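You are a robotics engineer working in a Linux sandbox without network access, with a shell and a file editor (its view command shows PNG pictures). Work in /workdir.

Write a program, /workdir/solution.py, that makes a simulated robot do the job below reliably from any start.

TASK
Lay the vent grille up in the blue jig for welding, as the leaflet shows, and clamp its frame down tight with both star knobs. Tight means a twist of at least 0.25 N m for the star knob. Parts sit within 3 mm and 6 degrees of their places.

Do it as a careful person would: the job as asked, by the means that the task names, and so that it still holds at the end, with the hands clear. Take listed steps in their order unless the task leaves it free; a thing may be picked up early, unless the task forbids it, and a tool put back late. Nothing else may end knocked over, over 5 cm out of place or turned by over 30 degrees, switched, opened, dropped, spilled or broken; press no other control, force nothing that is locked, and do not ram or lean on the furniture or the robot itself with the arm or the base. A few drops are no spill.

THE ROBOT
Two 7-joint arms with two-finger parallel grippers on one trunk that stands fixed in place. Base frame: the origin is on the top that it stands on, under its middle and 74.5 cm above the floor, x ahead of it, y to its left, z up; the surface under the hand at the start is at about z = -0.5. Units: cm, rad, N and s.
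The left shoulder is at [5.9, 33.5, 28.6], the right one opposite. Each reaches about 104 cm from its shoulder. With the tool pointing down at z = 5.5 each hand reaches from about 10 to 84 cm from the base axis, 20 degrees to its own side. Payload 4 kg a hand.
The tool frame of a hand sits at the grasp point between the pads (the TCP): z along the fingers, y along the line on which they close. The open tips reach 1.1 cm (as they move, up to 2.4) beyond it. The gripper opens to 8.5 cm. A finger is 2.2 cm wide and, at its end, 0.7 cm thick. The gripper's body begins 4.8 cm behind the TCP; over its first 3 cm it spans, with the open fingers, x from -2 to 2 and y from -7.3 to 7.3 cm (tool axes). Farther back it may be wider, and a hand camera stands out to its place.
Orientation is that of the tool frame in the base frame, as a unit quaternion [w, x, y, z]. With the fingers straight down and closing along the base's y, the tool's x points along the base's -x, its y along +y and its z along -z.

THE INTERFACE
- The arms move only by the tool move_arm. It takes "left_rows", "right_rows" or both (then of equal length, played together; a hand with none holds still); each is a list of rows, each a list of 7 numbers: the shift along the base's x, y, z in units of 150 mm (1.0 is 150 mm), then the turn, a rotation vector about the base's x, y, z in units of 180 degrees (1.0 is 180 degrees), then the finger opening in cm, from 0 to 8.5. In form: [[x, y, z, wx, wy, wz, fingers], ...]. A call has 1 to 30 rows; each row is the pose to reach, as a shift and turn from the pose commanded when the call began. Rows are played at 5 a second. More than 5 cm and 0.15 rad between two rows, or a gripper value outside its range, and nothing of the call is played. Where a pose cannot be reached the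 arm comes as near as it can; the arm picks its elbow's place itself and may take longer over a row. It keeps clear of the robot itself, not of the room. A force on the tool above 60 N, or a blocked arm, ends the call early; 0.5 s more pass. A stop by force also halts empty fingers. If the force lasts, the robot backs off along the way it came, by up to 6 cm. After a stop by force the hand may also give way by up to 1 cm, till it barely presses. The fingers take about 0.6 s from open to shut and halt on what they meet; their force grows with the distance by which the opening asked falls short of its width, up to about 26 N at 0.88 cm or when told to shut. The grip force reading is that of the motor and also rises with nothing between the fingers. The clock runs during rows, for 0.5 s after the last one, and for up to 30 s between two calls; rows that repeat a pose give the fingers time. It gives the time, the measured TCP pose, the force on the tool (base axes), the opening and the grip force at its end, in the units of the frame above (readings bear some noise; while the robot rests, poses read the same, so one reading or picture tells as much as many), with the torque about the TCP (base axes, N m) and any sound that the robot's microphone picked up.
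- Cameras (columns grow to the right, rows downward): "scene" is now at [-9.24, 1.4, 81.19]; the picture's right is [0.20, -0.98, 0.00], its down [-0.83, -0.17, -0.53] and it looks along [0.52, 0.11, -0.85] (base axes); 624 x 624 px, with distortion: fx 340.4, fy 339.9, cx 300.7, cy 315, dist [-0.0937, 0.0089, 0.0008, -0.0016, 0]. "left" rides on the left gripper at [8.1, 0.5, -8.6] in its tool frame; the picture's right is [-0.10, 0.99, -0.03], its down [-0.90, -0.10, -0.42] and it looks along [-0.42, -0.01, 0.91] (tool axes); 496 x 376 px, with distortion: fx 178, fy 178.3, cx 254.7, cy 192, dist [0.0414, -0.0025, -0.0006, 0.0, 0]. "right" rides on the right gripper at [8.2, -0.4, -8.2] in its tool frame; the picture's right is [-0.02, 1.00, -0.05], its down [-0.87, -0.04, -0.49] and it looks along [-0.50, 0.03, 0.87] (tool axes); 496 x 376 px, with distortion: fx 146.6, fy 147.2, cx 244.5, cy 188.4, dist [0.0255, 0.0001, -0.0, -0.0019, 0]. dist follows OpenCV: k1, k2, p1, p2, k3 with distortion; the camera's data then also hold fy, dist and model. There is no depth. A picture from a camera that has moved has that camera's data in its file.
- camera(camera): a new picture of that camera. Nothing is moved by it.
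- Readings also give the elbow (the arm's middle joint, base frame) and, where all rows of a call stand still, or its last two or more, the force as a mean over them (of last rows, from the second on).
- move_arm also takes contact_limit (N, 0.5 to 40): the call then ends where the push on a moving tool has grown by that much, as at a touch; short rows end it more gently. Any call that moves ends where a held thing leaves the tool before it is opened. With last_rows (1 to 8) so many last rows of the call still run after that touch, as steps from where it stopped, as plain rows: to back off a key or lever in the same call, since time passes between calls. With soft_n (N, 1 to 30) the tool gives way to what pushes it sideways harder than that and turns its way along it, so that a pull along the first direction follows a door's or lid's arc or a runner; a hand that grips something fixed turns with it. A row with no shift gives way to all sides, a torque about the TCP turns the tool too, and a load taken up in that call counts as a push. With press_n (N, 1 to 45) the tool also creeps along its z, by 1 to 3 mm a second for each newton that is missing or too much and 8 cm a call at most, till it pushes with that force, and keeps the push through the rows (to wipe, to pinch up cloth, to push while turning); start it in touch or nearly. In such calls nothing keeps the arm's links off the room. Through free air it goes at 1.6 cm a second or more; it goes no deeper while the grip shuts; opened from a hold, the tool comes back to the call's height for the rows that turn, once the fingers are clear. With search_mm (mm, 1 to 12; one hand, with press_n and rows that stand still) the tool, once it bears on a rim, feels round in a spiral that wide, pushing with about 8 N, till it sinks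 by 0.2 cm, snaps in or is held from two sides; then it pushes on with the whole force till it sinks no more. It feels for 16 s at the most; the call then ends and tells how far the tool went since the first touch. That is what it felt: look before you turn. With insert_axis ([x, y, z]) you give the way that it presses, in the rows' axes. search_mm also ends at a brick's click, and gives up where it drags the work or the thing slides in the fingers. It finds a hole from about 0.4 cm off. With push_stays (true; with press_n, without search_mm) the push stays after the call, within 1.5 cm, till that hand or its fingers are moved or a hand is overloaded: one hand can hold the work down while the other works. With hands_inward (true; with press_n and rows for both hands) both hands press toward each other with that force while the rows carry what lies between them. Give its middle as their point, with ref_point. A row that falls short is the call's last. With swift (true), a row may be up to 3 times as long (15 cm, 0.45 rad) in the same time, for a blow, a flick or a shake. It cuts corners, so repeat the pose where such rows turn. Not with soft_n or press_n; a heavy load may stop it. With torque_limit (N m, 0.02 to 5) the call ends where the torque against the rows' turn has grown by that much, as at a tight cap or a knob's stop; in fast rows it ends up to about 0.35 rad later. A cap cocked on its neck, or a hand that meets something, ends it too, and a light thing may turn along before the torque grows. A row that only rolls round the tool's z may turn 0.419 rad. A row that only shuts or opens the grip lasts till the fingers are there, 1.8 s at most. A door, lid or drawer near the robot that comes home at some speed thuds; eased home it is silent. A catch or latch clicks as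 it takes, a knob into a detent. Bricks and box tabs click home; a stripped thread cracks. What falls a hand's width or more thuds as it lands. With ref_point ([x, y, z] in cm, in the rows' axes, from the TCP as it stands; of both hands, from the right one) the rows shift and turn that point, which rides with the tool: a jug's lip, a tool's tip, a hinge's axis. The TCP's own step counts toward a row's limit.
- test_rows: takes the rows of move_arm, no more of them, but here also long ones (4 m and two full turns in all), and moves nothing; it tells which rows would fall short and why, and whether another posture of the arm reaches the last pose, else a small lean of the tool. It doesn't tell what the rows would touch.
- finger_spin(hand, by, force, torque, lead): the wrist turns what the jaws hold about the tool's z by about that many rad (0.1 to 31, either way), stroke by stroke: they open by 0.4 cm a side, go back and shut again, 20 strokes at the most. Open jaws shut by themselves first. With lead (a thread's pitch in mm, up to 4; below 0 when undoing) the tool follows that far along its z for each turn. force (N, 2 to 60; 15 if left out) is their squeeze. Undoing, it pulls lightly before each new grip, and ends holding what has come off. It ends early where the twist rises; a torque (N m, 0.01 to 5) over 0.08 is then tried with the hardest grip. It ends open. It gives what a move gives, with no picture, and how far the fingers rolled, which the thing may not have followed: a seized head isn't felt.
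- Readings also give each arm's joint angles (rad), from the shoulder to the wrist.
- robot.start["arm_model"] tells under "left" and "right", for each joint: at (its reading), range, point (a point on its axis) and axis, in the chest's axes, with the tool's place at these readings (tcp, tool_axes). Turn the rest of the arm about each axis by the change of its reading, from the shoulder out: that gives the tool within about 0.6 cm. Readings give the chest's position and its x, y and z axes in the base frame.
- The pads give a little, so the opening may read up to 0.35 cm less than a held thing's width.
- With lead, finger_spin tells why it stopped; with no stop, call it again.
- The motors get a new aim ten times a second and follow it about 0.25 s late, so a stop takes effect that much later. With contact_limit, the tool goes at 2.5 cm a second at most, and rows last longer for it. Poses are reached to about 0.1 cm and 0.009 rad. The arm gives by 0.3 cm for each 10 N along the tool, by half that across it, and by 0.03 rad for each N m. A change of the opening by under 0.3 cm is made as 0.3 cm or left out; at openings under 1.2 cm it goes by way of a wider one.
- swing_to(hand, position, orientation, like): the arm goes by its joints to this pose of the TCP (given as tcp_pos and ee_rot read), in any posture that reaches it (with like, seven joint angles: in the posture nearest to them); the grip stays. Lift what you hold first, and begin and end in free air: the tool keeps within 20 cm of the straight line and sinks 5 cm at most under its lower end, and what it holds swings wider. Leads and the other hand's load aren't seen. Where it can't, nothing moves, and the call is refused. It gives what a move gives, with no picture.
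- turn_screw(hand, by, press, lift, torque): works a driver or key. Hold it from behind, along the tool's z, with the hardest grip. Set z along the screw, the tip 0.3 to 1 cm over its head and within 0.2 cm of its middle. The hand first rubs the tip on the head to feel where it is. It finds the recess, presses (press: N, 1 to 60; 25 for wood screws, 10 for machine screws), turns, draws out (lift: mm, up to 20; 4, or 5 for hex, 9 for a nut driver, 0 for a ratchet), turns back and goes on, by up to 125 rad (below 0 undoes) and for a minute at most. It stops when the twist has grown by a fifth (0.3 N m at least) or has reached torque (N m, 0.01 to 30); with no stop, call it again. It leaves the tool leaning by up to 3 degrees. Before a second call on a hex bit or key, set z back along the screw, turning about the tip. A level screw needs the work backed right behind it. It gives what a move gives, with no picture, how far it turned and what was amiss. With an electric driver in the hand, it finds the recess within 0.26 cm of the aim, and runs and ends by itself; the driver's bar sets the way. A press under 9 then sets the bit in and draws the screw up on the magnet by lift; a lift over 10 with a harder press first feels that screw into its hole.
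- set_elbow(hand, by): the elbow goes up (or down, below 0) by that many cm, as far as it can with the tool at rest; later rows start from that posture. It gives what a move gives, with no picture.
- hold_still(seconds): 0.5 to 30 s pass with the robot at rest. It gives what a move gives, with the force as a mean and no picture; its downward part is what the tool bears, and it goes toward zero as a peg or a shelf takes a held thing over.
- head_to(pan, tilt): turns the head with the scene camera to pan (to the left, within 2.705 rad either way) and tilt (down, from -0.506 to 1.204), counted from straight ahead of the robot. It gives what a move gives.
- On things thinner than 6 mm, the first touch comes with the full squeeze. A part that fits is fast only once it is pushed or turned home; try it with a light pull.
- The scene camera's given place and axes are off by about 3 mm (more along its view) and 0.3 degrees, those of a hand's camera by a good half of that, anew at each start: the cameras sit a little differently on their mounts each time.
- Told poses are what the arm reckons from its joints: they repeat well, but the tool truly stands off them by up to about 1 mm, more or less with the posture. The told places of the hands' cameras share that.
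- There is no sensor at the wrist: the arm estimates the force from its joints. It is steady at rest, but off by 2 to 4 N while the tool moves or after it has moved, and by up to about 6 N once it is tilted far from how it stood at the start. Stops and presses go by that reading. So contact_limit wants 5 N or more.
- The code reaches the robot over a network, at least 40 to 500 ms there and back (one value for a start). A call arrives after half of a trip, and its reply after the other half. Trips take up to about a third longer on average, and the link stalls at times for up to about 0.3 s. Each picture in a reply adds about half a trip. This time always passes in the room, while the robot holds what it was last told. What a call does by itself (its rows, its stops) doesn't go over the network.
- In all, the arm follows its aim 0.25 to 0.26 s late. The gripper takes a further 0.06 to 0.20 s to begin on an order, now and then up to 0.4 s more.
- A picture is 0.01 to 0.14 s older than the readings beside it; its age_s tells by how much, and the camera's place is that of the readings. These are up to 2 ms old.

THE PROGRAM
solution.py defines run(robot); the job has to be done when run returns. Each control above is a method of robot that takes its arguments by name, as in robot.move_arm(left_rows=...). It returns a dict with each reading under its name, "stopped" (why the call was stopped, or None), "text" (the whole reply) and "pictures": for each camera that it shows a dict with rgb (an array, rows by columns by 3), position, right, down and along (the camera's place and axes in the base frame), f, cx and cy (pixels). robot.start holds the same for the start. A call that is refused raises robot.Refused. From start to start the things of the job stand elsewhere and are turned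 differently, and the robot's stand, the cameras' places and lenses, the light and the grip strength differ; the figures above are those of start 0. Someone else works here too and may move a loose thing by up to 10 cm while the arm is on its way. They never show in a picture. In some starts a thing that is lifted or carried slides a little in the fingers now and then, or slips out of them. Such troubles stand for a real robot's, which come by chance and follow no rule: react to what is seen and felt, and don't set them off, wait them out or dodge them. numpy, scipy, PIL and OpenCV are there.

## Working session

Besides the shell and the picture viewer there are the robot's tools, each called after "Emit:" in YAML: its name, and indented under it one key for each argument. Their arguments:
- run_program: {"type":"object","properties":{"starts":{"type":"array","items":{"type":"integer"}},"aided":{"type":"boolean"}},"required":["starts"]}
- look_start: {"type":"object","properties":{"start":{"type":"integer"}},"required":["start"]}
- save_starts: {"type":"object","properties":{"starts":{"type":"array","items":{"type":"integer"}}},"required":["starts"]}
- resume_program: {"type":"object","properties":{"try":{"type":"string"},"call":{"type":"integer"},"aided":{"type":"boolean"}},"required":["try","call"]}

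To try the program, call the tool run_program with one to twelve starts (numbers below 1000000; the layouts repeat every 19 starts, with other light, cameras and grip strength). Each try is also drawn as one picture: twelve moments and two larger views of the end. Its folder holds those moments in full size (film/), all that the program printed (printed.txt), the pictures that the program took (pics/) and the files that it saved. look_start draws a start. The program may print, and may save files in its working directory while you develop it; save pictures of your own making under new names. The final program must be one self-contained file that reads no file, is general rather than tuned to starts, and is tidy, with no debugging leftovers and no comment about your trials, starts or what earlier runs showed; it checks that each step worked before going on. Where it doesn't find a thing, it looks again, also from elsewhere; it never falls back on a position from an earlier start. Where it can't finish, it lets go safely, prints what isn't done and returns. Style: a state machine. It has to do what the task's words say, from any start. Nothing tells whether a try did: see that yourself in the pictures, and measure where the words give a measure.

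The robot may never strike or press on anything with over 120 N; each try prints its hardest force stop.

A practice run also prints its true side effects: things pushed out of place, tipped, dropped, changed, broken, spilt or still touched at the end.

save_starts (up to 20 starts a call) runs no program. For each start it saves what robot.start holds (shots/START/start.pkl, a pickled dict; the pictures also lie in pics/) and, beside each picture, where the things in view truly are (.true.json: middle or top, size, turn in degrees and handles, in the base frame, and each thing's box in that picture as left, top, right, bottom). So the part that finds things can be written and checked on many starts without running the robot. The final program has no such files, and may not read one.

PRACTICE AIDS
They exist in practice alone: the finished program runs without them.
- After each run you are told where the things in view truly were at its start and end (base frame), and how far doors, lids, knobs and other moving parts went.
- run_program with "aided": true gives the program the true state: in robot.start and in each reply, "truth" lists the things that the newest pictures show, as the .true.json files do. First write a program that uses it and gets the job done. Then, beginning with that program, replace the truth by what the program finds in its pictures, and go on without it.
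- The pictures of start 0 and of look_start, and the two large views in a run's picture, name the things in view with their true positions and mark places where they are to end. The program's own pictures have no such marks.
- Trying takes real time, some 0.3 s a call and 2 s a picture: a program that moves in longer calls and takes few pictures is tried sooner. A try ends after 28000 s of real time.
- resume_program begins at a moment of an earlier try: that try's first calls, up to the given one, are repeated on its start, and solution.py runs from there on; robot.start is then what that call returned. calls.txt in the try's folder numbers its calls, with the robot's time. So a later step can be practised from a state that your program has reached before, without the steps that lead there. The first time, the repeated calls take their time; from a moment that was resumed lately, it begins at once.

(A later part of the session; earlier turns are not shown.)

```bash
cd /workdir && cat src/35* src/40*
```

```text
# ---------------------------------------------------------------- seeing

# Each hue as a mix of red, green and blue that is 0 on grey.
HUES = {'red': (1, -1.4, 0.4), 'gold': (-0.5, 1.5, -1), 'wood': (1, 0, -1), 'blue': (-1, 0, 1)}
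BALL = unit(np.array([p for p in itertools.product((-1, 0, 1), repeat=3) if any(p)], float))


def ramp(value, low, high):
    return np.clip((value - low) / (high - low), 0, 1)


def grid(frame, x, y, step):
    """Points of a frame's xy plane; rows run along its x."""
    u, v = np.meshgrid(np.arange(x[0], x[1] + step / 2, step), np.arange(y[0], y[1] + step / 2, step))
    return apply(frame, np.dstack([u, v, 0 * u]))


def sample(image, pixels):
    count = pixels.size // 2
    sheet = np.zeros((count // 128 + 1, 128, 2), np.float32)
    sheet.reshape(-1, 2)[:count] = pixels.reshape(-1, 2)
    values = cv2.remap(image, sheet, None, cv2.INTER_LINEAR, borderMode=cv2.BORDER_REPLICATE)
    return values.reshape(sheet.size // 2, -1)[:count].reshape(pixels.shape[:-1] + image.shape[2:])


class View:
    """One picture, with the place of its camera and the pixels that the robot itself hides."""

    def __init__(self, picture, mount=np.eye(4), white=(1, 1, 1)):
        u, _, vt = np.linalg.svd(np.transpose([picture['right'], picture['down'], picture['along']]))
        self.told = pose(picture['position']) @ axes(*(u @ vt).T)
        self.T = self.told @ mount
        self.focal = np.float32([picture['f'], picture.get('fy', picture['f'])])
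        self.centre = np.float32([picture['cx'], picture['cy']])
        self.dist = np.float32(picture.get('dist', np.zeros(5)))
        self.rgb = np.float32(picture['rgb'] / np.array(white))
        self.clear = np.pad(np.ones(np.array(self.rgb.shape[:2]) - 4, np.float32), 2)
        self.fields = {}

    def pixels(self, local):
        x, y = np.moveaxis(local[..., :2] / np.maximum(local[..., 2:], 1e-3), -1, 0)
        k1, k2, p1, p2, k3 = self.dist
        r = np.minimum(x * x + y * y, 1.4 * norm(self.centre / self.focal) ** 2)
        g = 1 + r * (k1 + r * (k2 + r * k3)) + np.clip(2 * (p1 * y + p2 * x), -0.1, 0.1)
        return (np.stack([x * g + p2 * r, y * g + p1 * r], -1) * self.focal + self.centre).clip(-5000, 5000)

    def project(self, points):
        return self.pixels(apply(inv(self.T), points))

    def faces(self, points, radius=0.0):
        """Which balls round the points reach into the picture."""
        local = apply(inv(self.T), points)
        return np.all(np.abs(local[..., :2]) - radius < local[..., 2:] * self.centre / self.focal, -1)

    def cover(self, corners, mask=None):
        """Blanks the pixels of a convex body."""
        local = apply(inv(self.T), corners)
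        pixels = self.pixels(local[local[:, 2] > 0.2 * norm(local)])
        if len(pixels) > 2:
            cv2.fillConvexPoly(self.clear if mask is None else mask, cv2.convexHull(np.int32(pixels.round())), 0)

    def hue(self, colour, rgb=None):
        rgb = cv2.GaussianBlur(self.rgb, (0, 0), 0.7) if rgb is None else rgb
        return rgb @ np.float32(HUES[colour]) / (rgb.mean(-1) + 8)

    def likeness(self, colour):
        """How much each pixel has the colour, from 0 to 1."""
        red, gold, warm = self.hue('red'), self.hue('gold'), self.hue('wood')
        if colour == 'red':
            return ramp(red, 0.17, 0.35)
        if colour in ('gold', 'wood'):
            return (ramp(gold, 0.1, 0.28) if colour == 'gold' else ramp(warm, 0.15, 0.3)) * ramp(red - gold, 0.25, 0.1)
        grey = ramp(np.maximum(np.abs(warm), np.abs(red)), 0.32, 0.16)
        if colour == 'steel':
            return grey
        light = cv2.GaussianBlur(self.rgb.max(2), (0, 0), 0.7)
        around = cv2.GaussianBlur(light * self.clear, (0, 0), 25) / (cv2.GaussianBlur(self.clear, (0, 0), 25) + 1e-3)
        return grey * ramp(light / (around + 1), 1.05, 0.7)

    def field(self, colour, blur):
        """The colour's likeness, its edges as vectors at twice their angle, and whether the pixel is clear."""
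        if colour not in self.fields:
            soft = cv2.GaussianBlur(self.rgb, (0, 0), 0.7)
            level = cv2.GaussianBlur(soft.mean(2), (0, 0), 5)[..., None] + 15
            dy, dx = np.gradient(soft, axis=(0, 1)) / level
            edges = cv2.GaussianBlur(np.dstack([(dx * dx - dy * dy).sum(2), 2 * (dx * dy).sum(2)]), (0, 0), 0.6)
            edges /= norm(edges)[..., None] + 0.07 ** 2 + 0.2 * cv2.dilate(norm(edges), np.ones((5, 5)))[..., None]
            like = self.likeness(colour)
            self.fields[colour] = np.dstack([like, edges * (cv2.dilate(like, np.ones((3, 3))) * self.clear)[..., None]])
        return np.dstack([cv2.GaussianBlur(self.fields[colour], (0, 0), blur), self.clear])

    def read(self, image, points):
        """An image's values at points of the room, and whether those are in sight."""
        pixels = self.project(points)
        return sample(image, pixels), sample(self.clear, pixels) > 0.99

    def outline(self, shape, T, creases, hiders):
        """Which of the shape's edge points show when it lies at T in the camera's frame."""
        eye, pixels = inv(T)[:3, 3], self.pixels(apply(T, shape.points))
        toward = unit(eye - shape.points)
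        first, second = (shape.face1 * toward).sum(1), (shape.face2 * toward).sum(1)
        shown = first * second < 0
        if creases:
            shown |= (np.minimum(first, second) > 0) & ((shape.face1 * shape.face2).sum(1) < 0.8)
        k = np.flatnonzero(shown & (sample(self.clear, pixels) > 0.99))
        beside = shape.points[k] + 0.03 * (shape.face1[k] + shape.face2[k])
        hidden = np.zeros(len(k), bool)
        for solid in shape.solids:
            hidden |= solid.hides(eye, beside, -0.01)
        for solid in hiders:
            hidden |= solid.hides(self.T[:3, 3], apply(self.T @ T, beside), -0.1)
        return k[~hidden]

    def edges(self, shape, colour, placing, x, span, hiders):
        """The edge points that show, and how much each counts: those round the top face most. Across each,
        its pixel's change with x, and how much of an edge each offset has."""
        T = placing(x, self)
        by_hue = colour in ('blue', 'wood')
        k = self.outline(shape, T, not by_hue, hiders)
        offsets = np.arange(-span - 3, span + 3.1, 0.5)
        up = (self.T @ T)[2, :3]
        counts = np.where((np.maximum(shape.face1[k] @ up, shape.face2[k] @ up) > 0.5) | by_hue, 1, 0.5)
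        if not len(k):
            return k, counts, np.zeros((0, len(x))), np.zeros((0, len(offsets) - 12))
        points = shape.points[k]
        pixels = self.pixels(apply(T, points))
        along = unit(self.pixels(apply(T, points + 0.01 * shape.tangents[k])) - pixels)
        across = along[:, ::-1] * (-1, 1)
        outward = self.pixels(apply(T, points + 0.01 * (shape.face1[k] + shape.face2[k]))) - pixels
        across *= np.where((outward * across).sum(1) < 0, -1, 1)[:, None]
        slopes = [((self.pixels(apply(placing(x + 0.01 * step, self), points)) - pixels) * across).sum(1) / 0.01
                  for step in np.eye(len(x))]
        line = pixels[:, None] + across[:, None] * offsets[:, None]
        rgb = np.mean([sample(self.rgb, line + step * along[:, None]) for step in (-1.5, -0.5, 0.5, 1.5)], 0)
        if by_hue:
            rise = -2 * ndimage.gaussian_filter1d(self.hue(colour, rgb), 2, 1, order=1)
            rise *= np.where((colour == 'blue') & (points[:, 2] > 0.01), -1, 1)[:, None]
            strength = np.maximum(rise, 0) / 0.05
        else:
            level = ndimage.gaussian_filter1d(rgb.mean(-1), 12, 1) + 15
            strength = 2 * norm(ndimage.gaussian_filter1d(rgb, 1.5, 1, order=1)) / level / 0.07
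            if colour in HUES:
                strength *= 0.3 + 0.7 * ndimage.maximum_filter1d(ramp(self.hue(colour, rgb), 0.05, 0.2), 11, 1)
        strength *= ndimage.minimum_filter1d(sample(self.clear, line), 5, 1)
        return k, counts, np.transpose(slopes), (strength ** 1.5 / (1 + strength ** 1.5))[:, 6:-6]


def likeliest(slopes, evidence, x, share):
    """The step from x, of about share in each number, that puts the edge points on most evidence."""
    rows, middle = np.arange(len(slopes)), evidence.shape[1] // 2

    def ranked(steps, table):
        columns = np.clip(np.rint(2 * steps @ slopes.T).astype(int) + middle, 0, 2 * middle)
        return steps[np.argsort(0.3 * ((x + steps) ** 2).sum(1) - table[rows, columns].sum(1))]

    table = np.pad(evidence[:, 1:-1], ((0, 0), (1, 1)))
    wide = np.maximum(table, ndimage.gaussian_filter1d(ndimage.maximum_filter1d(table, 1 + middle // 8, 1), 1 + middle / 16, 1))
    tries = np.random.default_rng(0).normal(size=(4000, len(x))) * np.linspace(0, 1.5, 4000)[:, None] ** 0.3 * share
    ways = np.linalg.eigh(slopes.T @ slopes)[1].T[::-1]
    scan = np.sinh(np.linspace(-2.5, 2.5, 61))[:, None] / 6
    ends = []
    for step in [tries[0], *ranked(tries, wide)[:7]]:
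        for reach, which in ((2.5, wide), (1.0, wide), (2.5, table), (0.4, table)):
            for way in ways:
                step = ranked(step + scan * way * reach * share, which)[0]
        ends.append(step)
    return ranked(np.array(ends), table)[0]


def match(shape, colour, views, placing, count, hiders=()):
    """Fits count numbers, each of about 1 at most, so that the shape, put by placing(numbers, view) into
    each camera's frame, lies on the pictures' edges. Also gives the edge points that show, how much each
    counts, and how well it has found an edge."""
    x, span = np.zeros(count), 0
    for share in (0, 1.0, 0.4, 0, 0):
        found = [view.edges(shape, colour, placing, x, span if share else 4, hiders) for view in views]
        shown, counts, slopes, evidence = (np.concatenate(part) for part in zip(*found))
        if len(slopes) < 12:
            return x, np.zeros(1, int), np.ones(1), np.zeros(1)
        if not span:
            span = int(np.clip(2.5 * np.percentile(norm(slopes), 90), 4, 50))
        elif share:
            x = x + likeliest(slopes, evidence * counts[:, None], x, share)
        else:
            peak = 3 + (evidence[:, 3:-3] * np.exp(-(np.arange(-5, 6) / 9) ** 2)
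                        * (evidence == ndimage.maximum_filter1d(evidence, 3, 1))[:, 3:-3]).argmax(1)
            before, height, after = (evidence[np.arange(len(peak)), peak + i] for i in (-1, 0, 1))
            offset = (peak - 8 + (before - after) / np.minimum(before - 2 * height + after, -1e-6) / 2) / 2
            trust, step = ramp(height, 0.15, 0.5) * (height >= np.maximum(before, after)), np.zeros(count)
            for _ in range(6):
                weight = counts * trust / (1 + ((offset - slopes @ step) / 0.9) ** 2) ** 2
                normal = slopes.T * weight @ slopes + np.eye(count)
                step = np.linalg.solve(normal, slopes.T @ (weight * offset) - x)
            x = x + step
    return x, shown, counts, trust * (np.abs(offset - slopes @ step) < 1.4)


# ---------------------------------------------------------------- the room

BENCH = (-42.0, 36.0), (-60.0, 60.0)


def on_bench(frame, points, margin):
    low, high = np.transpose(BENCH)
    places = apply(inv(frame), points)[..., :2]
    return np.all((places > low + margin) & (places < high - margin), -1)


class Room:
    """What the arms keep clear of, and ways between it. Its frame lies on the bench under the jig's middle."""

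    def __init__(self, arms, frame, leaflet):
        self.arms, self.frame, self.level = arms, frame, frame[2, 3]
        self.headroom = 6.0
        self.barred = collections.defaultdict(list)
        self.random = np.random.default_rng(0)
        (_, back), (right, left) = BENCH
        foot, leaflet_right, leaflet_left = leaflet
        self.leaflet = Prism([(foot, 0), (back, 0), (back, 31), (foot + 7, 31)], leaflet_right, leaflet_left, frame @ SIDEWAYS)
        self.feet = [box((-15, 8.7), 3.2, (-2, 11.3)), Prism(polygon(6.0, 12), -2, 7)]
        self.trunk = [Prism([(-4.5, 10), (3, 10), (-6, 50), (-6, 72), (-14, 72), (-14, 50)], -3.2, 3.2, SIDEWAYS),
                      box((-17, -2), 9, (70, 90))]
        for arm in arms:
            self.feet += [Prism(polygon(5.2, 12, *arm.linkage.base), -2, 20), box(5, 5, (-2, 1.5), pose((*arm.linkage.base, 0)))]
            self.trunk.append(Prism(polygon(6.5, 12, *arm.linkage.base), 20, 34))
        self.trunk += self.feet
        self.fixed = self.trunk + [self.leaflet, box((back, 300), 300, 300, frame), box(300, (left, 300), 300, frame),
                                   box((-25, back), (-300, right - 2), 22, frame)]

    def spare(self, arm, q, opening, extra=np.zeros((0, 4)), other_q=None):
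        """The least gap of an arm, its hand and extra balls on the tool to the room, over one or many postures.
        The other arm counts if its posture is given."""
        T = arm.linkage.forward(q)[0]
        links, hand = arm.links(q)[..., 5:, :], carried(T, np.vstack([hand_balls(opening), extra]))
        balls = np.concatenate([links, hand], -2).reshape(-1, 4)
        gap = clearance(balls, self.fixed)
        if other_q is None:
            return gap
        other = self.other(arm)
        hand = carried(other.linkage.forward(other_q)[0], hand_balls(other.opening))
        return min(gap, ball_gap(balls, np.vstack([other.links(other_q), hand])) - 0.5)

    def other(self, arm):
        return self.arms[arm is self.arms[0]]

    def reaches(self, arm, T, opening, gap):
        q = arm.linkage.inverse(T)
        return q is not None and all(norm(q - bad) > 0.2 for bad in self.barred[arm]) and self.spare(arm, q, opening) > gap

    def route(self, arm, goal):
        """Postures that lead the arm and its load to the goal, high over the loose things, or None."""

        def gaps(q):
            T = arm.linkage.forward(q)[0]
            balls = carried(T, np.vstack([hand_balls(arm.opening), arm.load]))
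            return np.array([self.spare(arm, q, arm.opening, arm.load, self.other(arm).q),
                             (balls[..., 2] - balls[..., 3]).min() - self.level])

        def free(i, j):
            share = np.linspace(0, 1, 3 + int(np.abs(nodes[j] - nodes[i]) @ (30, 30, 20, 25, 15, 15, 8)))[:, None]
            postures = nodes[i] + share * (nodes[j] - nodes[i])
            middle = postures[np.minimum(norm(postures - nodes[0]), norm(postures - nodes[1])) > 0.3]
            return np.all(gaps(postures) >= least) and (not len(middle) or np.all(gaps(middle) >= wanted))

        wanted = np.array([1.2, self.headroom])
        least = np.minimum(wanted, np.minimum(gaps(arm.q), gaps(goal)) - 0.15)
        nodes, known = [arm.q, goal], {}
        for count in (2, 12, 40, 100):
            nodes += [q for q in self.vias(arm, goal, count - len(nodes)) if np.all(gaps(q) > wanted + 0.5)]
            cost = norm((np.array(nodes)[:, None] - nodes) * (2, 2, 2, 2, 2, 1, 0.6)) + 0.3
            while True:
                for edge in (edge for edge, ok in known.items() if not ok):
                    cost[edge] = cost[edge[::-1]] = 0
                before = dijkstra(cost, indices=1, return_predecessors=True)[1]
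                if before[0] < 0:
                    break
                path = [0]
                while path[-1] != 1:
                    path.append(before[path[-1]])
                if all(known.get(edge) or known.setdefault(edge, free(*edge)) for edge in zip(path, path[1:])):
                    return [nodes[i] for i in path[1:]]
        return None

    def vias(self, arm, goal, count):
        """Random upright postures around the way to the goal."""
        ends = arm.linkage.forward(np.array([arm.q, goal]))[1][:, 2] - (0, 0, 31)
        for _ in range(count * 2):
            place = ends[0] + (ends[1] - ends[0]) * np.clip(self.random.uniform(-0.2, 1.2), 0, 1)
            place += self.random.uniform((-1, -1, 0), (1, 1, 1)) * self.random.uniform(4, 12 + count / 2)
            q = arm.linkage.inverse(tool_pose(place, self.random.uniform(-np.pi, np.pi)))
            if q is not None:
                if self.random.random() < 0.6:
                    q[6] = np.interp(self.random.uniform(-0.4, 1.4), (0, 1), (arm.q[6], goal[6]))
                yield q

    def go(self, arm, T):
        """Swings the arm to a pose in free air. A posture that it fails to get to is not chosen again."""
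        goal = arm.linkage.inverse(T)
        route = None if goal is None else self.route(arm, goal)
        if route is None:
            self.barred[arm] += [] if goal is None else [goal]
            raise Trouble('no free way for the %s arm' % arm.side)
        for end in route:
            start = arm.q
            pieces = int(np.ceil(np.max(np.abs(end - start) / (0.8, 0.6, 1, 0.7, 1.2, 0.9, 3.2)) + 1e-6))
            for k in range(1, pieces + 1):
                q = start + (end - start) * k / pieces
                stopped = arm.swing(q, T if end is goal and k == pieces else arm.linkage.forward(q)[0])
                if stopped:
                    self.barred[arm].append(goal)
                    raise Trouble('the %s arm was stopped on its way: %s' % (arm.side, stopped))

    def park(self, arm):
        """Folds the arm up high over its own base, out of the other's way and of the head's view."""
        for angle in (75, 50, 25, 0):
            q = np.array([np.sign(arm.linkage.base[1] * arm.linkage.axes[0, 2]) * angle * DEG, -0.3, 0, 1.55, 0, np.pi - 1.25, 0])
            if self.spare(arm, q, 8.5) > 3:
                break
        if np.abs(q - arm.q)[:6].max() > 0.15:
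            self.go(arm, arm.linkage.forward(q)[0])
```

```bash
cd /workdir && cat src/45* src/50*
```

```text
# ---------------------------------------------------------------- searching

class Relief:
    """The heights of the known things over the bench."""

    STEP = 0.1

    def __init__(self, frame, solids):
        self.level = frame[2, 3]
        self.to_cells = inv(scaled(frame @ pose((BENCH[0][0], BENCH[1][0], 0)), self.STEP))
        heights = np.full([int(np.ptp(span) / self.STEP) for span in BENCH[::-1]], self.level, np.float32)
        for solid in sorted(solids, key=lambda solid: solid.corners[:, 2].max()):
            corners = np.int32(np.round(apply(self.to_cells, solid.corners)[:, :2]))
            cv2.fillConvexPoly(heights, cv2.convexHull(corners), solid.corners[:, 2].max())
        self.grown = {0: heights}

    def above(self, points, margin=0):
        """How high the points are over the highest thing within the margin."""
        if margin not in self.grown:
            size = 2 * round(margin / self.STEP) + 1
            self.grown[margin] = cv2.dilate(self.grown[0], cv2.getStructuringElement(cv2.MORPH_ELLIPSE, (size, size)))
        heights = self.grown[margin]
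        x, y = np.moveaxis(np.rint(apply(self.to_cells, points)[..., :2]).astype(int), -1, 0)
        return points[..., 2] - heights[y.clip(0, len(heights) - 1), x.clip(0, heights.shape[1] - 1)]


def weakest(shares):
    """A mean that the lowest values pull down."""
    return 1 / (1 / (0.04 + shares.clip(0))).mean(-1)


def merit(kind, poses, views, fields, relief):
    """How well the pictures bear out a part at each of many poses. Every stretch of it needs edges."""
    shape = kind.shape
    points, tangents, face1, face2 = (np.float32(a[shape.few]) for a in (shape.points, shape.tangents, shape.face1, shape.face2))
    sharp = np.float32((face1 * face2).sum(1) < 0.8) * (0.5 if kind.colour == 'steel' else 0.15)
    rim, core = np.zeros((3, len(poses), len(points)), np.float32), np.zeros((2, len(poses)), np.float32)
    for view, field in zip(views, fields):
        near = np.flatnonzero(view.faces(poses[:, :3, 3], kind.half[0] / 2))
        if not len(near):
            continue
        T = np.float32(inv(view.T) @ poses[near])
        turn, shift = T[:, :3, :3].transpose(0, 2, 1), T[:, None, :3, 3]
        eyes = -(turn * shift).sum(2)
        first, second = (eyes @ face.T - (points * face).sum(1) for face in (face1, face2))
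        local, along = points @ turn + shift, tangents @ turn
        _, cosine, sine, seen = np.moveaxis(sample(field, view.pixels(local)), -1, 0)
        dx, dy = (along[..., i] * local[..., 2] - local[..., i] * along[..., 2] for i in (0, 1))
        edge = (cosine * (dy * dy - dx * dx) - sine * 2 * dx * dy) / (dx * dx + dy * dy + 1e-6)
        shown = seen * np.where(first * second < 0, 1, (first > 0) * sharp)
        rim[:, near] += seen, shown * edge, shown
        like, _, _, seen = np.moveaxis(sample(field, view.pixels(np.float32(shape.core) @ turn + shift)), -1, 0)
        core[:, near] += (like * seen).mean(1), seen.mean(1)
    seen, edge, shown = (rim / np.maximum(rim[0], 1)) @ shape.stretches[shape.few]
    edges = weakest((edge + 0.08) / (shown + 0.5))
    heights = relief.above(points @ poses[:, :3, :3].transpose(0, 2, 1) + poses[:, None, :3, 3])
    misplaced = ramp(-heights, 0.15, 0.5).mean(1) + 0.3 * ramp(heights.min(1), 0.3, 2)
    return core[0] / (core[1] + 0.02) * (0.05 + edges) * ramp(seen.sum(1) / len(points), -0.5, 0.8) - misplaced


def blurred(kind, views, poses, blur):
    """The views' fields, blurred by so many cm where the poses are."""
    return [view.field(kind.colour, blur * view.focal[0] / norm(poses[:, :3, 3] - view.T[:3, 3]).min()) for view in views]


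def strewn(kind, views, places, count):
    """Level poses at random among the places, most of them where the pictures show the part's colour."""
    poses, random = np.array([pose(place) for place in places]), np.random.default_rng(0)
    fields = blurred(kind, views, poses, 0.3 + kind.half[1] / 4)
    seen = np.array([sample(field, view.project(places)) for view, field in zip(views, fields)])
    odds = ((seen[..., 0] * seen[..., 3]).sum(0) / (seen[..., 3].sum(0) + 0.1)) ** 3 + 1e-9
    return random.choice(poses, count, p=odds / odds.sum()) @ [pose(yaw=yaw) for yaw in random.uniform(0, 2 * np.pi, count)]


def tossed(kind, poses):
    """The poses, tipped and rolled at random."""
    shares, turns = np.random.default_rng(0).uniform(-1, 1, (len(poses), 3)) ** (3, 1, 1), np.tile(np.eye(4), (len(poses), 1, 1))
    turns[:, :3, :3] = Rotation.from_euler('YXZ', shares * (min(4 / kind.half[0], 0.8), np.pi, np.pi * kind.round)).as_matrix()
    return poses @ turns


def dropped(kind, poses, relief):
    """The poses, lowered or lifted till the part touches what is under it."""
    poses = poses.copy()
    poses[:, 2, 3] -= relief.above(carried(poses, kind.shape.points[kind.shape.few])).min(1)
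    return poses


def seek(kind, views, relief, poses, tumbled):
    """Breeds the likeliest poses of a part from many rough ones, best first. Unless tumbled, they keep their height and tilt."""
    random = np.random.default_rng(0)
    steps = np.r_[1 + kind.half[0] / 6, 1, 1, 1 / np.sqrt((kind.half ** 2).sum() - kind.half ** 2)]
    steps *= (1, 1, tumbled, tumbled, tumbled, 1)
    coarse = min(0.5, kind.half[0] / 7)
    scores = merit(kind, poses, views, blurred(kind, views, poses, coarse + 0.1), relief)
    for keep, brood, blur in ((400, 6, coarse), (150, 12, 0.22), (50, 20, 0.12), (20, 30, 0.06)):
        poses = poses[np.argsort(-scores)[:1500]]
        beside = np.tril(norm(poses[:, None, :2, 3] - poses[:, :2, 3]) < 1.5, -1)
        alike = beside & (poses[:, :3, 2] @ poses[:, :3, 2].T > 0.9)
        poses = poses[(alike.sum(1) < keep / 14) & (beside.sum(1) < keep / 4)][:keep]
        fields = blurred(kind, views, poses, blur)
        for _ in range(6 if tumbled else 2):
            change = random.normal(size=(len(poses), brood, 6)) * (random.random((len(poses), brood, 6)) < 0.6)
            change *= steps * (blur + 0.05) * np.linspace(0, 3, brood)[:, None]
            moves = np.tile(np.eye(4), (len(poses), brood, 1, 1))
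            moves[..., :3, :3] = Rotation.from_rotvec(change[..., 3:].reshape(-1, 3)).as_matrix().reshape(-1, brood, 3, 3)
            moves[..., :3, 3] = change[..., :3]
            frames = np.array([[pose(T[:3, 3], yaw_of(T))] for T in poses])
            young = frames @ moves @ (inv(frames) @ poses[:, None])
            scores = merit(kind, young.reshape(-1, 4, 4), views, fields, relief).reshape(-1, brood)
            poses, scores = young[np.arange(len(young)), scores.argmax(1)], scores.max(1)
    return poses[np.argsort(-scores)[:np.sum(scores > 0.1)]]


def seek_rack(kind, views, frame):
    """The pose at which the rack's board takes in most wood and leaves least around it."""
    best = -np.inf, None
    for yaw in np.arange(-90, 90, 3) * DEG:
        points = grid(frame @ pose((0, 0, 2 * kind.half[2]), yaw), (-60, 60), (-60, 60), 0.4)
        wood, seen = np.transpose([view.read(view.field('wood', 0.1)[..., 0], points) for view in views], (1, 0, 2, 3))
        wood = (wood * seen).sum(0) / (seen.sum(0) + 0.1) * on_bench(frame, points, 0)
        inner, outer = (cv2.boxFilter(wood, -1, tuple(2 * np.int32(kind.half[:2] / 0.4) + more), normalize=False) for more in (1, 7))
        gain = 2 * inner - outer
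        if gain.max() > best[0]:
            best = gain.max(), pose(points.reshape(-1, 3)[gain.argmax()] - kind.half[2] * UP, yaw_of(frame) + yaw)
    return fit(kind, best[1], views, (0.3, 0.3, 0, 0, 0, 0.03))[0]


def fit(kind, T, views, spread, hiders=(), frame=None):
    """Refines a part's pose within a spread of shifts and turns in a frame: by default a level one along the part.
    Gives the pose, and how well the edges support it. The part may look a little longer or shorter than it is."""
    spread = np.array(spread, float)
    frame = pose(T[:3, 3], yaw_of(T)) if frame is None else frame
    within = inv(frame) @ T

    def placed(x):
        return frame @ motion(x[:3] * spread[:3], x[3:6] * spread[3:]) @ within

    def placing(x, view):
        longer = 0.1 * (x[6] - 0.7) / kind.half[0] if kind.long else 0
        return inv(view.T) @ placed(x) @ np.diag([1 + longer, 1, 1, 1])

    x, shown, counts, found = match(kind.shape, kind.colour, views, placing, 7, hiders)
    stretches = kind.shape.stretches[shown] * counts[:, None]
    return placed(x), weakest((found @ stretches + found.mean()) / (stretches.sum(0) + 1))


def squared(T):
    """The pose, rolled about the part's length till a face is up."""
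    return T @ motion(turn=(-wrapped(np.arctan2(T[2, 1], T[2, 2]), np.pi / 2), 0, 0))


def stays(kind, T, relief, slack):
    """Whether the part's weight comes down between the places where it is within slack of touching something."""
    points = apply(T, kind.shape.points)
    feet = (points - apply(T, kind.shape.core.mean(0) * UP))[relief.above(points, slack / 2) < slack, :2]
    return len(feet) > 0 and (feet @ polygon(1).T).max(0).min() > -slack


def settled(kind, T, relief):
    """The nearest pose in which the part rests level on what is under it."""
    ups = (kind.rests[:, None] @ kind.twins)[..., 2, :3].reshape(-1, 3)
    T = moved(T, turn=turn_onto(max(ups @ T[:3, :3].T, key=lambda up: up[2]), UP))
    points = apply(T, kind.shape.points)
    points[:, :2] += (0.15 if kind.long else 0.04) * (T[:2, 3] - points[:, :2])
    return raised(T, -relief.above(points).min())


# ---------------------------------------------------------------- the work station

class Station:
    """The robot's arms and cameras, and the fixed things: jig, leaflet and room."""

    def __init__(self, robot):
        self.robot = robot
        self.arms = [Arm(robot, 'left'), Arm(robot, 'right')]
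        self.mount = {camera: np.eye(4) for camera in ('scene', 'left', 'right')}
        self.white = {camera: np.ones(3) for camera in self.mount}
        self.jig_for = {}
        self.jig = self.scale = self.room = self.jig_shape = None

    def look(self, arm=None):
        """A new picture from an arm's camera or the head's."""
        camera = arm.side if arm else 'scene'
        view = View(self.robot.camera(camera=camera)['pictures'][camera], self.mount[camera], self.white[camera])
        for each in self.arms:
            for hull in finger_hulls(each.opening):
                view.cover(apply(each.T, hull))
            balls = each.links(each.q)
            for *centre, radius in balls if each is arm else np.vstack([balls, carried(each.T, hand_balls(each.opening))]):
                view.cover(centre + radius * BALL)
        for solid in self.room.trunk if self.room else ():
            view.cover(solid.corners[solid.corners[:, 2] < 60])
        return view

    def bring(self, arm, T):
        """Takes an arm to a pose, with the other one out of the way."""
        self.room.park(self.room.other(arm))
        self.room.go(arm, T)

    def look_at(self, arms, target, distance, heading, pitch):
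        """A hand's picture of a place, from as near to the given side as the room allows."""
        def cost(option):
            arm, turn, lean, more, aside, gap = option
            return 60 * arms.index(arm) + abs(turn) + 2 * abs(lean - pitch) + 3 * more + 12 * abs(aside) - 15 * gap

        options = itertools.product(arms, range(-180, 180, 15), range(-30, 31, 10), (0, 4, 9), (0, 6, -6), (4, 2))
        failed = 0
        for arm, turn, lean, more, aside, gap in sorted(options, key=cost):
            T = tool_pose(target, heading + turn * DEG, lean * DEG) @ pose((-1, aside, -distance - more))
            if T[2, 3] > self.room.level + self.room.headroom + 2.4 and failed < 3 and self.room.reaches(arm, T, 8.5, gap):
                with contextlib.suppress(Trouble):
                    self.bring(arm, T)
                    arm.grip(8.5)
                    return self.look(arm)
                failed += 1
        raise Trouble('no hand can get a look at that place')

    def handiest(self, place):
        return sorted(self.arms, key=lambda arm: abs(norm(place[:2] - arm.linkage.base) - 42))

    def views_of(self, target, distance, headings, pitch):
        """Pictures of a place from several sides, by the hand that suits it."""
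        views = []
        for heading in headings:
            with contextlib.suppress(Trouble):
                views.append(self.look_at(self.handiest(target), target, distance, heading, pitch))
        return views or [self.look()]

    def balance(self, camera, views):
        """Takes the bench's grey as white for a camera."""
        bench = grid(self.room.frame, (-35, 22), (-55, 55), 1.0)
        beside = np.any(np.abs(apply(inv(self.jig), bench)[..., :2]) > PLATE + 3, -1)
        rgb = np.vstack([values[seen & beside] for values, seen in (view.read(view.rgb, bench) for view in views)])
        white = np.median((rgb + 1) / (rgb.mean(1, keepdims=True) + 1), 0)
        self.white[camera] *= white
        for view in views:
            view.rgb /= white

    def spot_jig(self, view):
        """Finds the blue plate and the leaflet behind it in a picture of the head's. Says whether it did."""
        points = grid(np.eye(4), (-5, 95), (-80, 80), 0.25)
        rgb, seen = view.read(cv2.GaussianBlur(view.rgb, (0, 0), 1), points)
        blue = np.log((rgb[..., 2] + 4) / (rgb[..., 0] + 4))
        mask = cv2.morphologyEx(np.uint8(blue > np.median(blue[seen]) + 0.25), cv2.MORPH_OPEN, np.ones((5, 5)))
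        labels, count = ndimage.label(mask)
        if not count:
            return False
        middle, sides, angle = cv2.minAreaRect(np.float32(points[labels == 1 + np.bincount(labels[labels > 0] - 1).argmax(), :2]))
        scales = (np.sort(sides) - 0.2) / PLATE / 2
        if np.any(np.abs(scales - 1) > 0.15) or abs(scales[0] - scales[1]) > 0.07:
            return False
        self.scale = scales[1]
        self.jig = pose((*middle, 0.4), wrapped((angle + 90 * (sides[0] > sides[1])) * DEG, np.pi))
        self.room = Room(self.arms, raised(self.jig, -PLATE_THICKNESS), self.spot_leaflet(view))
        return True

    def spot_leaflet(self, view):
        """The leaflet is a bright sheet that leans back behind the jig. Gives its foot and its two sides."""
        wide, high = np.linspace(-20, 20, 20), np.linspace(1, 28, 20)
        rims = [[(y, inset) for y in wide] + [(side * (21 - inset), z) for side in (1, -1) for z in high] for inset in (0.4, -0.4)]
        rims = np.array(rims) @ [(0, 1, 0), (0.24, 0, 0.97)]
        places = grid(np.eye(4), (19, 31), (-15, 20), 0.25).reshape(-1, 1, 1, 3)
        light, seen = view.read(np.log(view.rgb.mean(2) + 8), apply(raised(self.jig, -PLATE_THICKNESS), places + rims))
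        foot, middle, _ = places[((light[:, 0] - light[:, 1]).clip(-0.3, 0.3) * seen.all(1)).sum(1).argmax()].ravel()
        return foot - 0.3, middle - 21.3, middle + 21.3

    def touch(self, arms, place, heading):
        """The height of a thing's top at about a place, by a light touch with shut fingers."""
        high = max(self.room.level + self.room.headroom + 1 - place[2], 3)
        for gap, pitch, turn, arm in itertools.product((3, 1), (0, 10, -10), sorted(range(-180, 180, 30), key=abs), arms):
            T = tool_pose(place + 1.1 * abs(pitch) * DEG * UP, heading + turn * DEG, pitch * DEG) @ pose((0, 0, -tip_reach(0)))
            if all(self.room.reaches(arm, raised(T, height), 4, gap) for height in (-1, high)):
                arm.grip(0)
                self.bring(arm, raised(T, high))
                if not arm.line(raised(T, 1.8), contact_limit=9):
                    arm.line(raised(T, -1.5), step=0.1, contact_limit=7)
                sunk = T[2, 3] - arm.T[2, 3]
                arm.line(raised(T, high))
                return place[2] - sunk
        raise Trouble('no hand can touch that place')

    def calibrate(self, arm):
        """Touches the empty jig and looks at it from all sides. Sets the camera's mount; gives the jig's x, y, z, yaw and scale."""
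        height = self.touch([arm], self.jig[:3, 3], yaw_of(self.jig))
        if height < self.jig[2, 3] - 1.4:
            raise Trouble('the %s hand does not feel the plate' % arm.side)
        sides = [(20, 20, 10, 5), (110, -20, 14, 0), (200, -20, 9, -8), (290, 20, 9, -6), (335, 0, 19, 0)]
        home = np.arctan2(*(arm.linkage.base - self.jig[:2, 3])[::-1])
        views = [self.look_at([arm], apply(self.jig, (0, y, 0)), distance, home + heading * DEG, pitch)
                 for heading, pitch, distance, y in sides]
        self.balance(arm.side, views)
        shape = jig_shape(1.0)
        guess = np.r_[self.jig[:2, 3], height, yaw_of(self.jig), self.scale, np.zeros(6)]
        for doubt in (0.7, 0.2):
            spread = np.r_[np.array([1, 1, 0, 0.012, 0.02]) * doubt, 0.15, 0.15, 0.2, 0.003, 0.003, 0.003]

            def placing(x, view):
                p = guess + x * spread
                return inv(view.told @ motion(p[5:8], p[8:])) @ scaled(pose(p[:3], p[3]), p[4])

            x, _, _, found = match(shape, 'blue', views, placing, 11)
            guess = guess + x * spread
        if found.mean() < 0.4:
            raise Trouble('the %s camera does not make out the jig' % arm.side)
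        self.mount[arm.side] = motion(guess[5:8], guess[8:])
        self.jig_for[arm] = pose(guess[:3], guess[3])
        return guess[:5]

    def measure_jig(self):
        """Measures the jig with both hands, and sets the head's camera true by it."""
        *place, yaw, self.scale = np.mean([self.calibrate(arm) for arm in self.arms], 0)
        self.jig, self.jig_shape = pose(place, yaw), jig_shape(self.scale)
        for arm in self.arms:
            self.room.park(arm)
        view = self.look()
        self.balance('scene', [view])

        def mount(x):
            return motion(x[:3] * (0.3, 0.3, 0.5), x[3:] * 0.006)

        x, _, _, found = match(self.jig_shape, 'blue', [view], lambda x, v: inv(v.told @ mount(x)) @ self.jig, 6)
        self.mount['scene'] = mount(x * (found.mean() > 0.2))
        view.T = view.told @ self.mount['scene']
        self.room = Room(self.arms, raised(self.jig, -PLATE_THICKNESS * self.scale), self.spot_leaflet(view))
```

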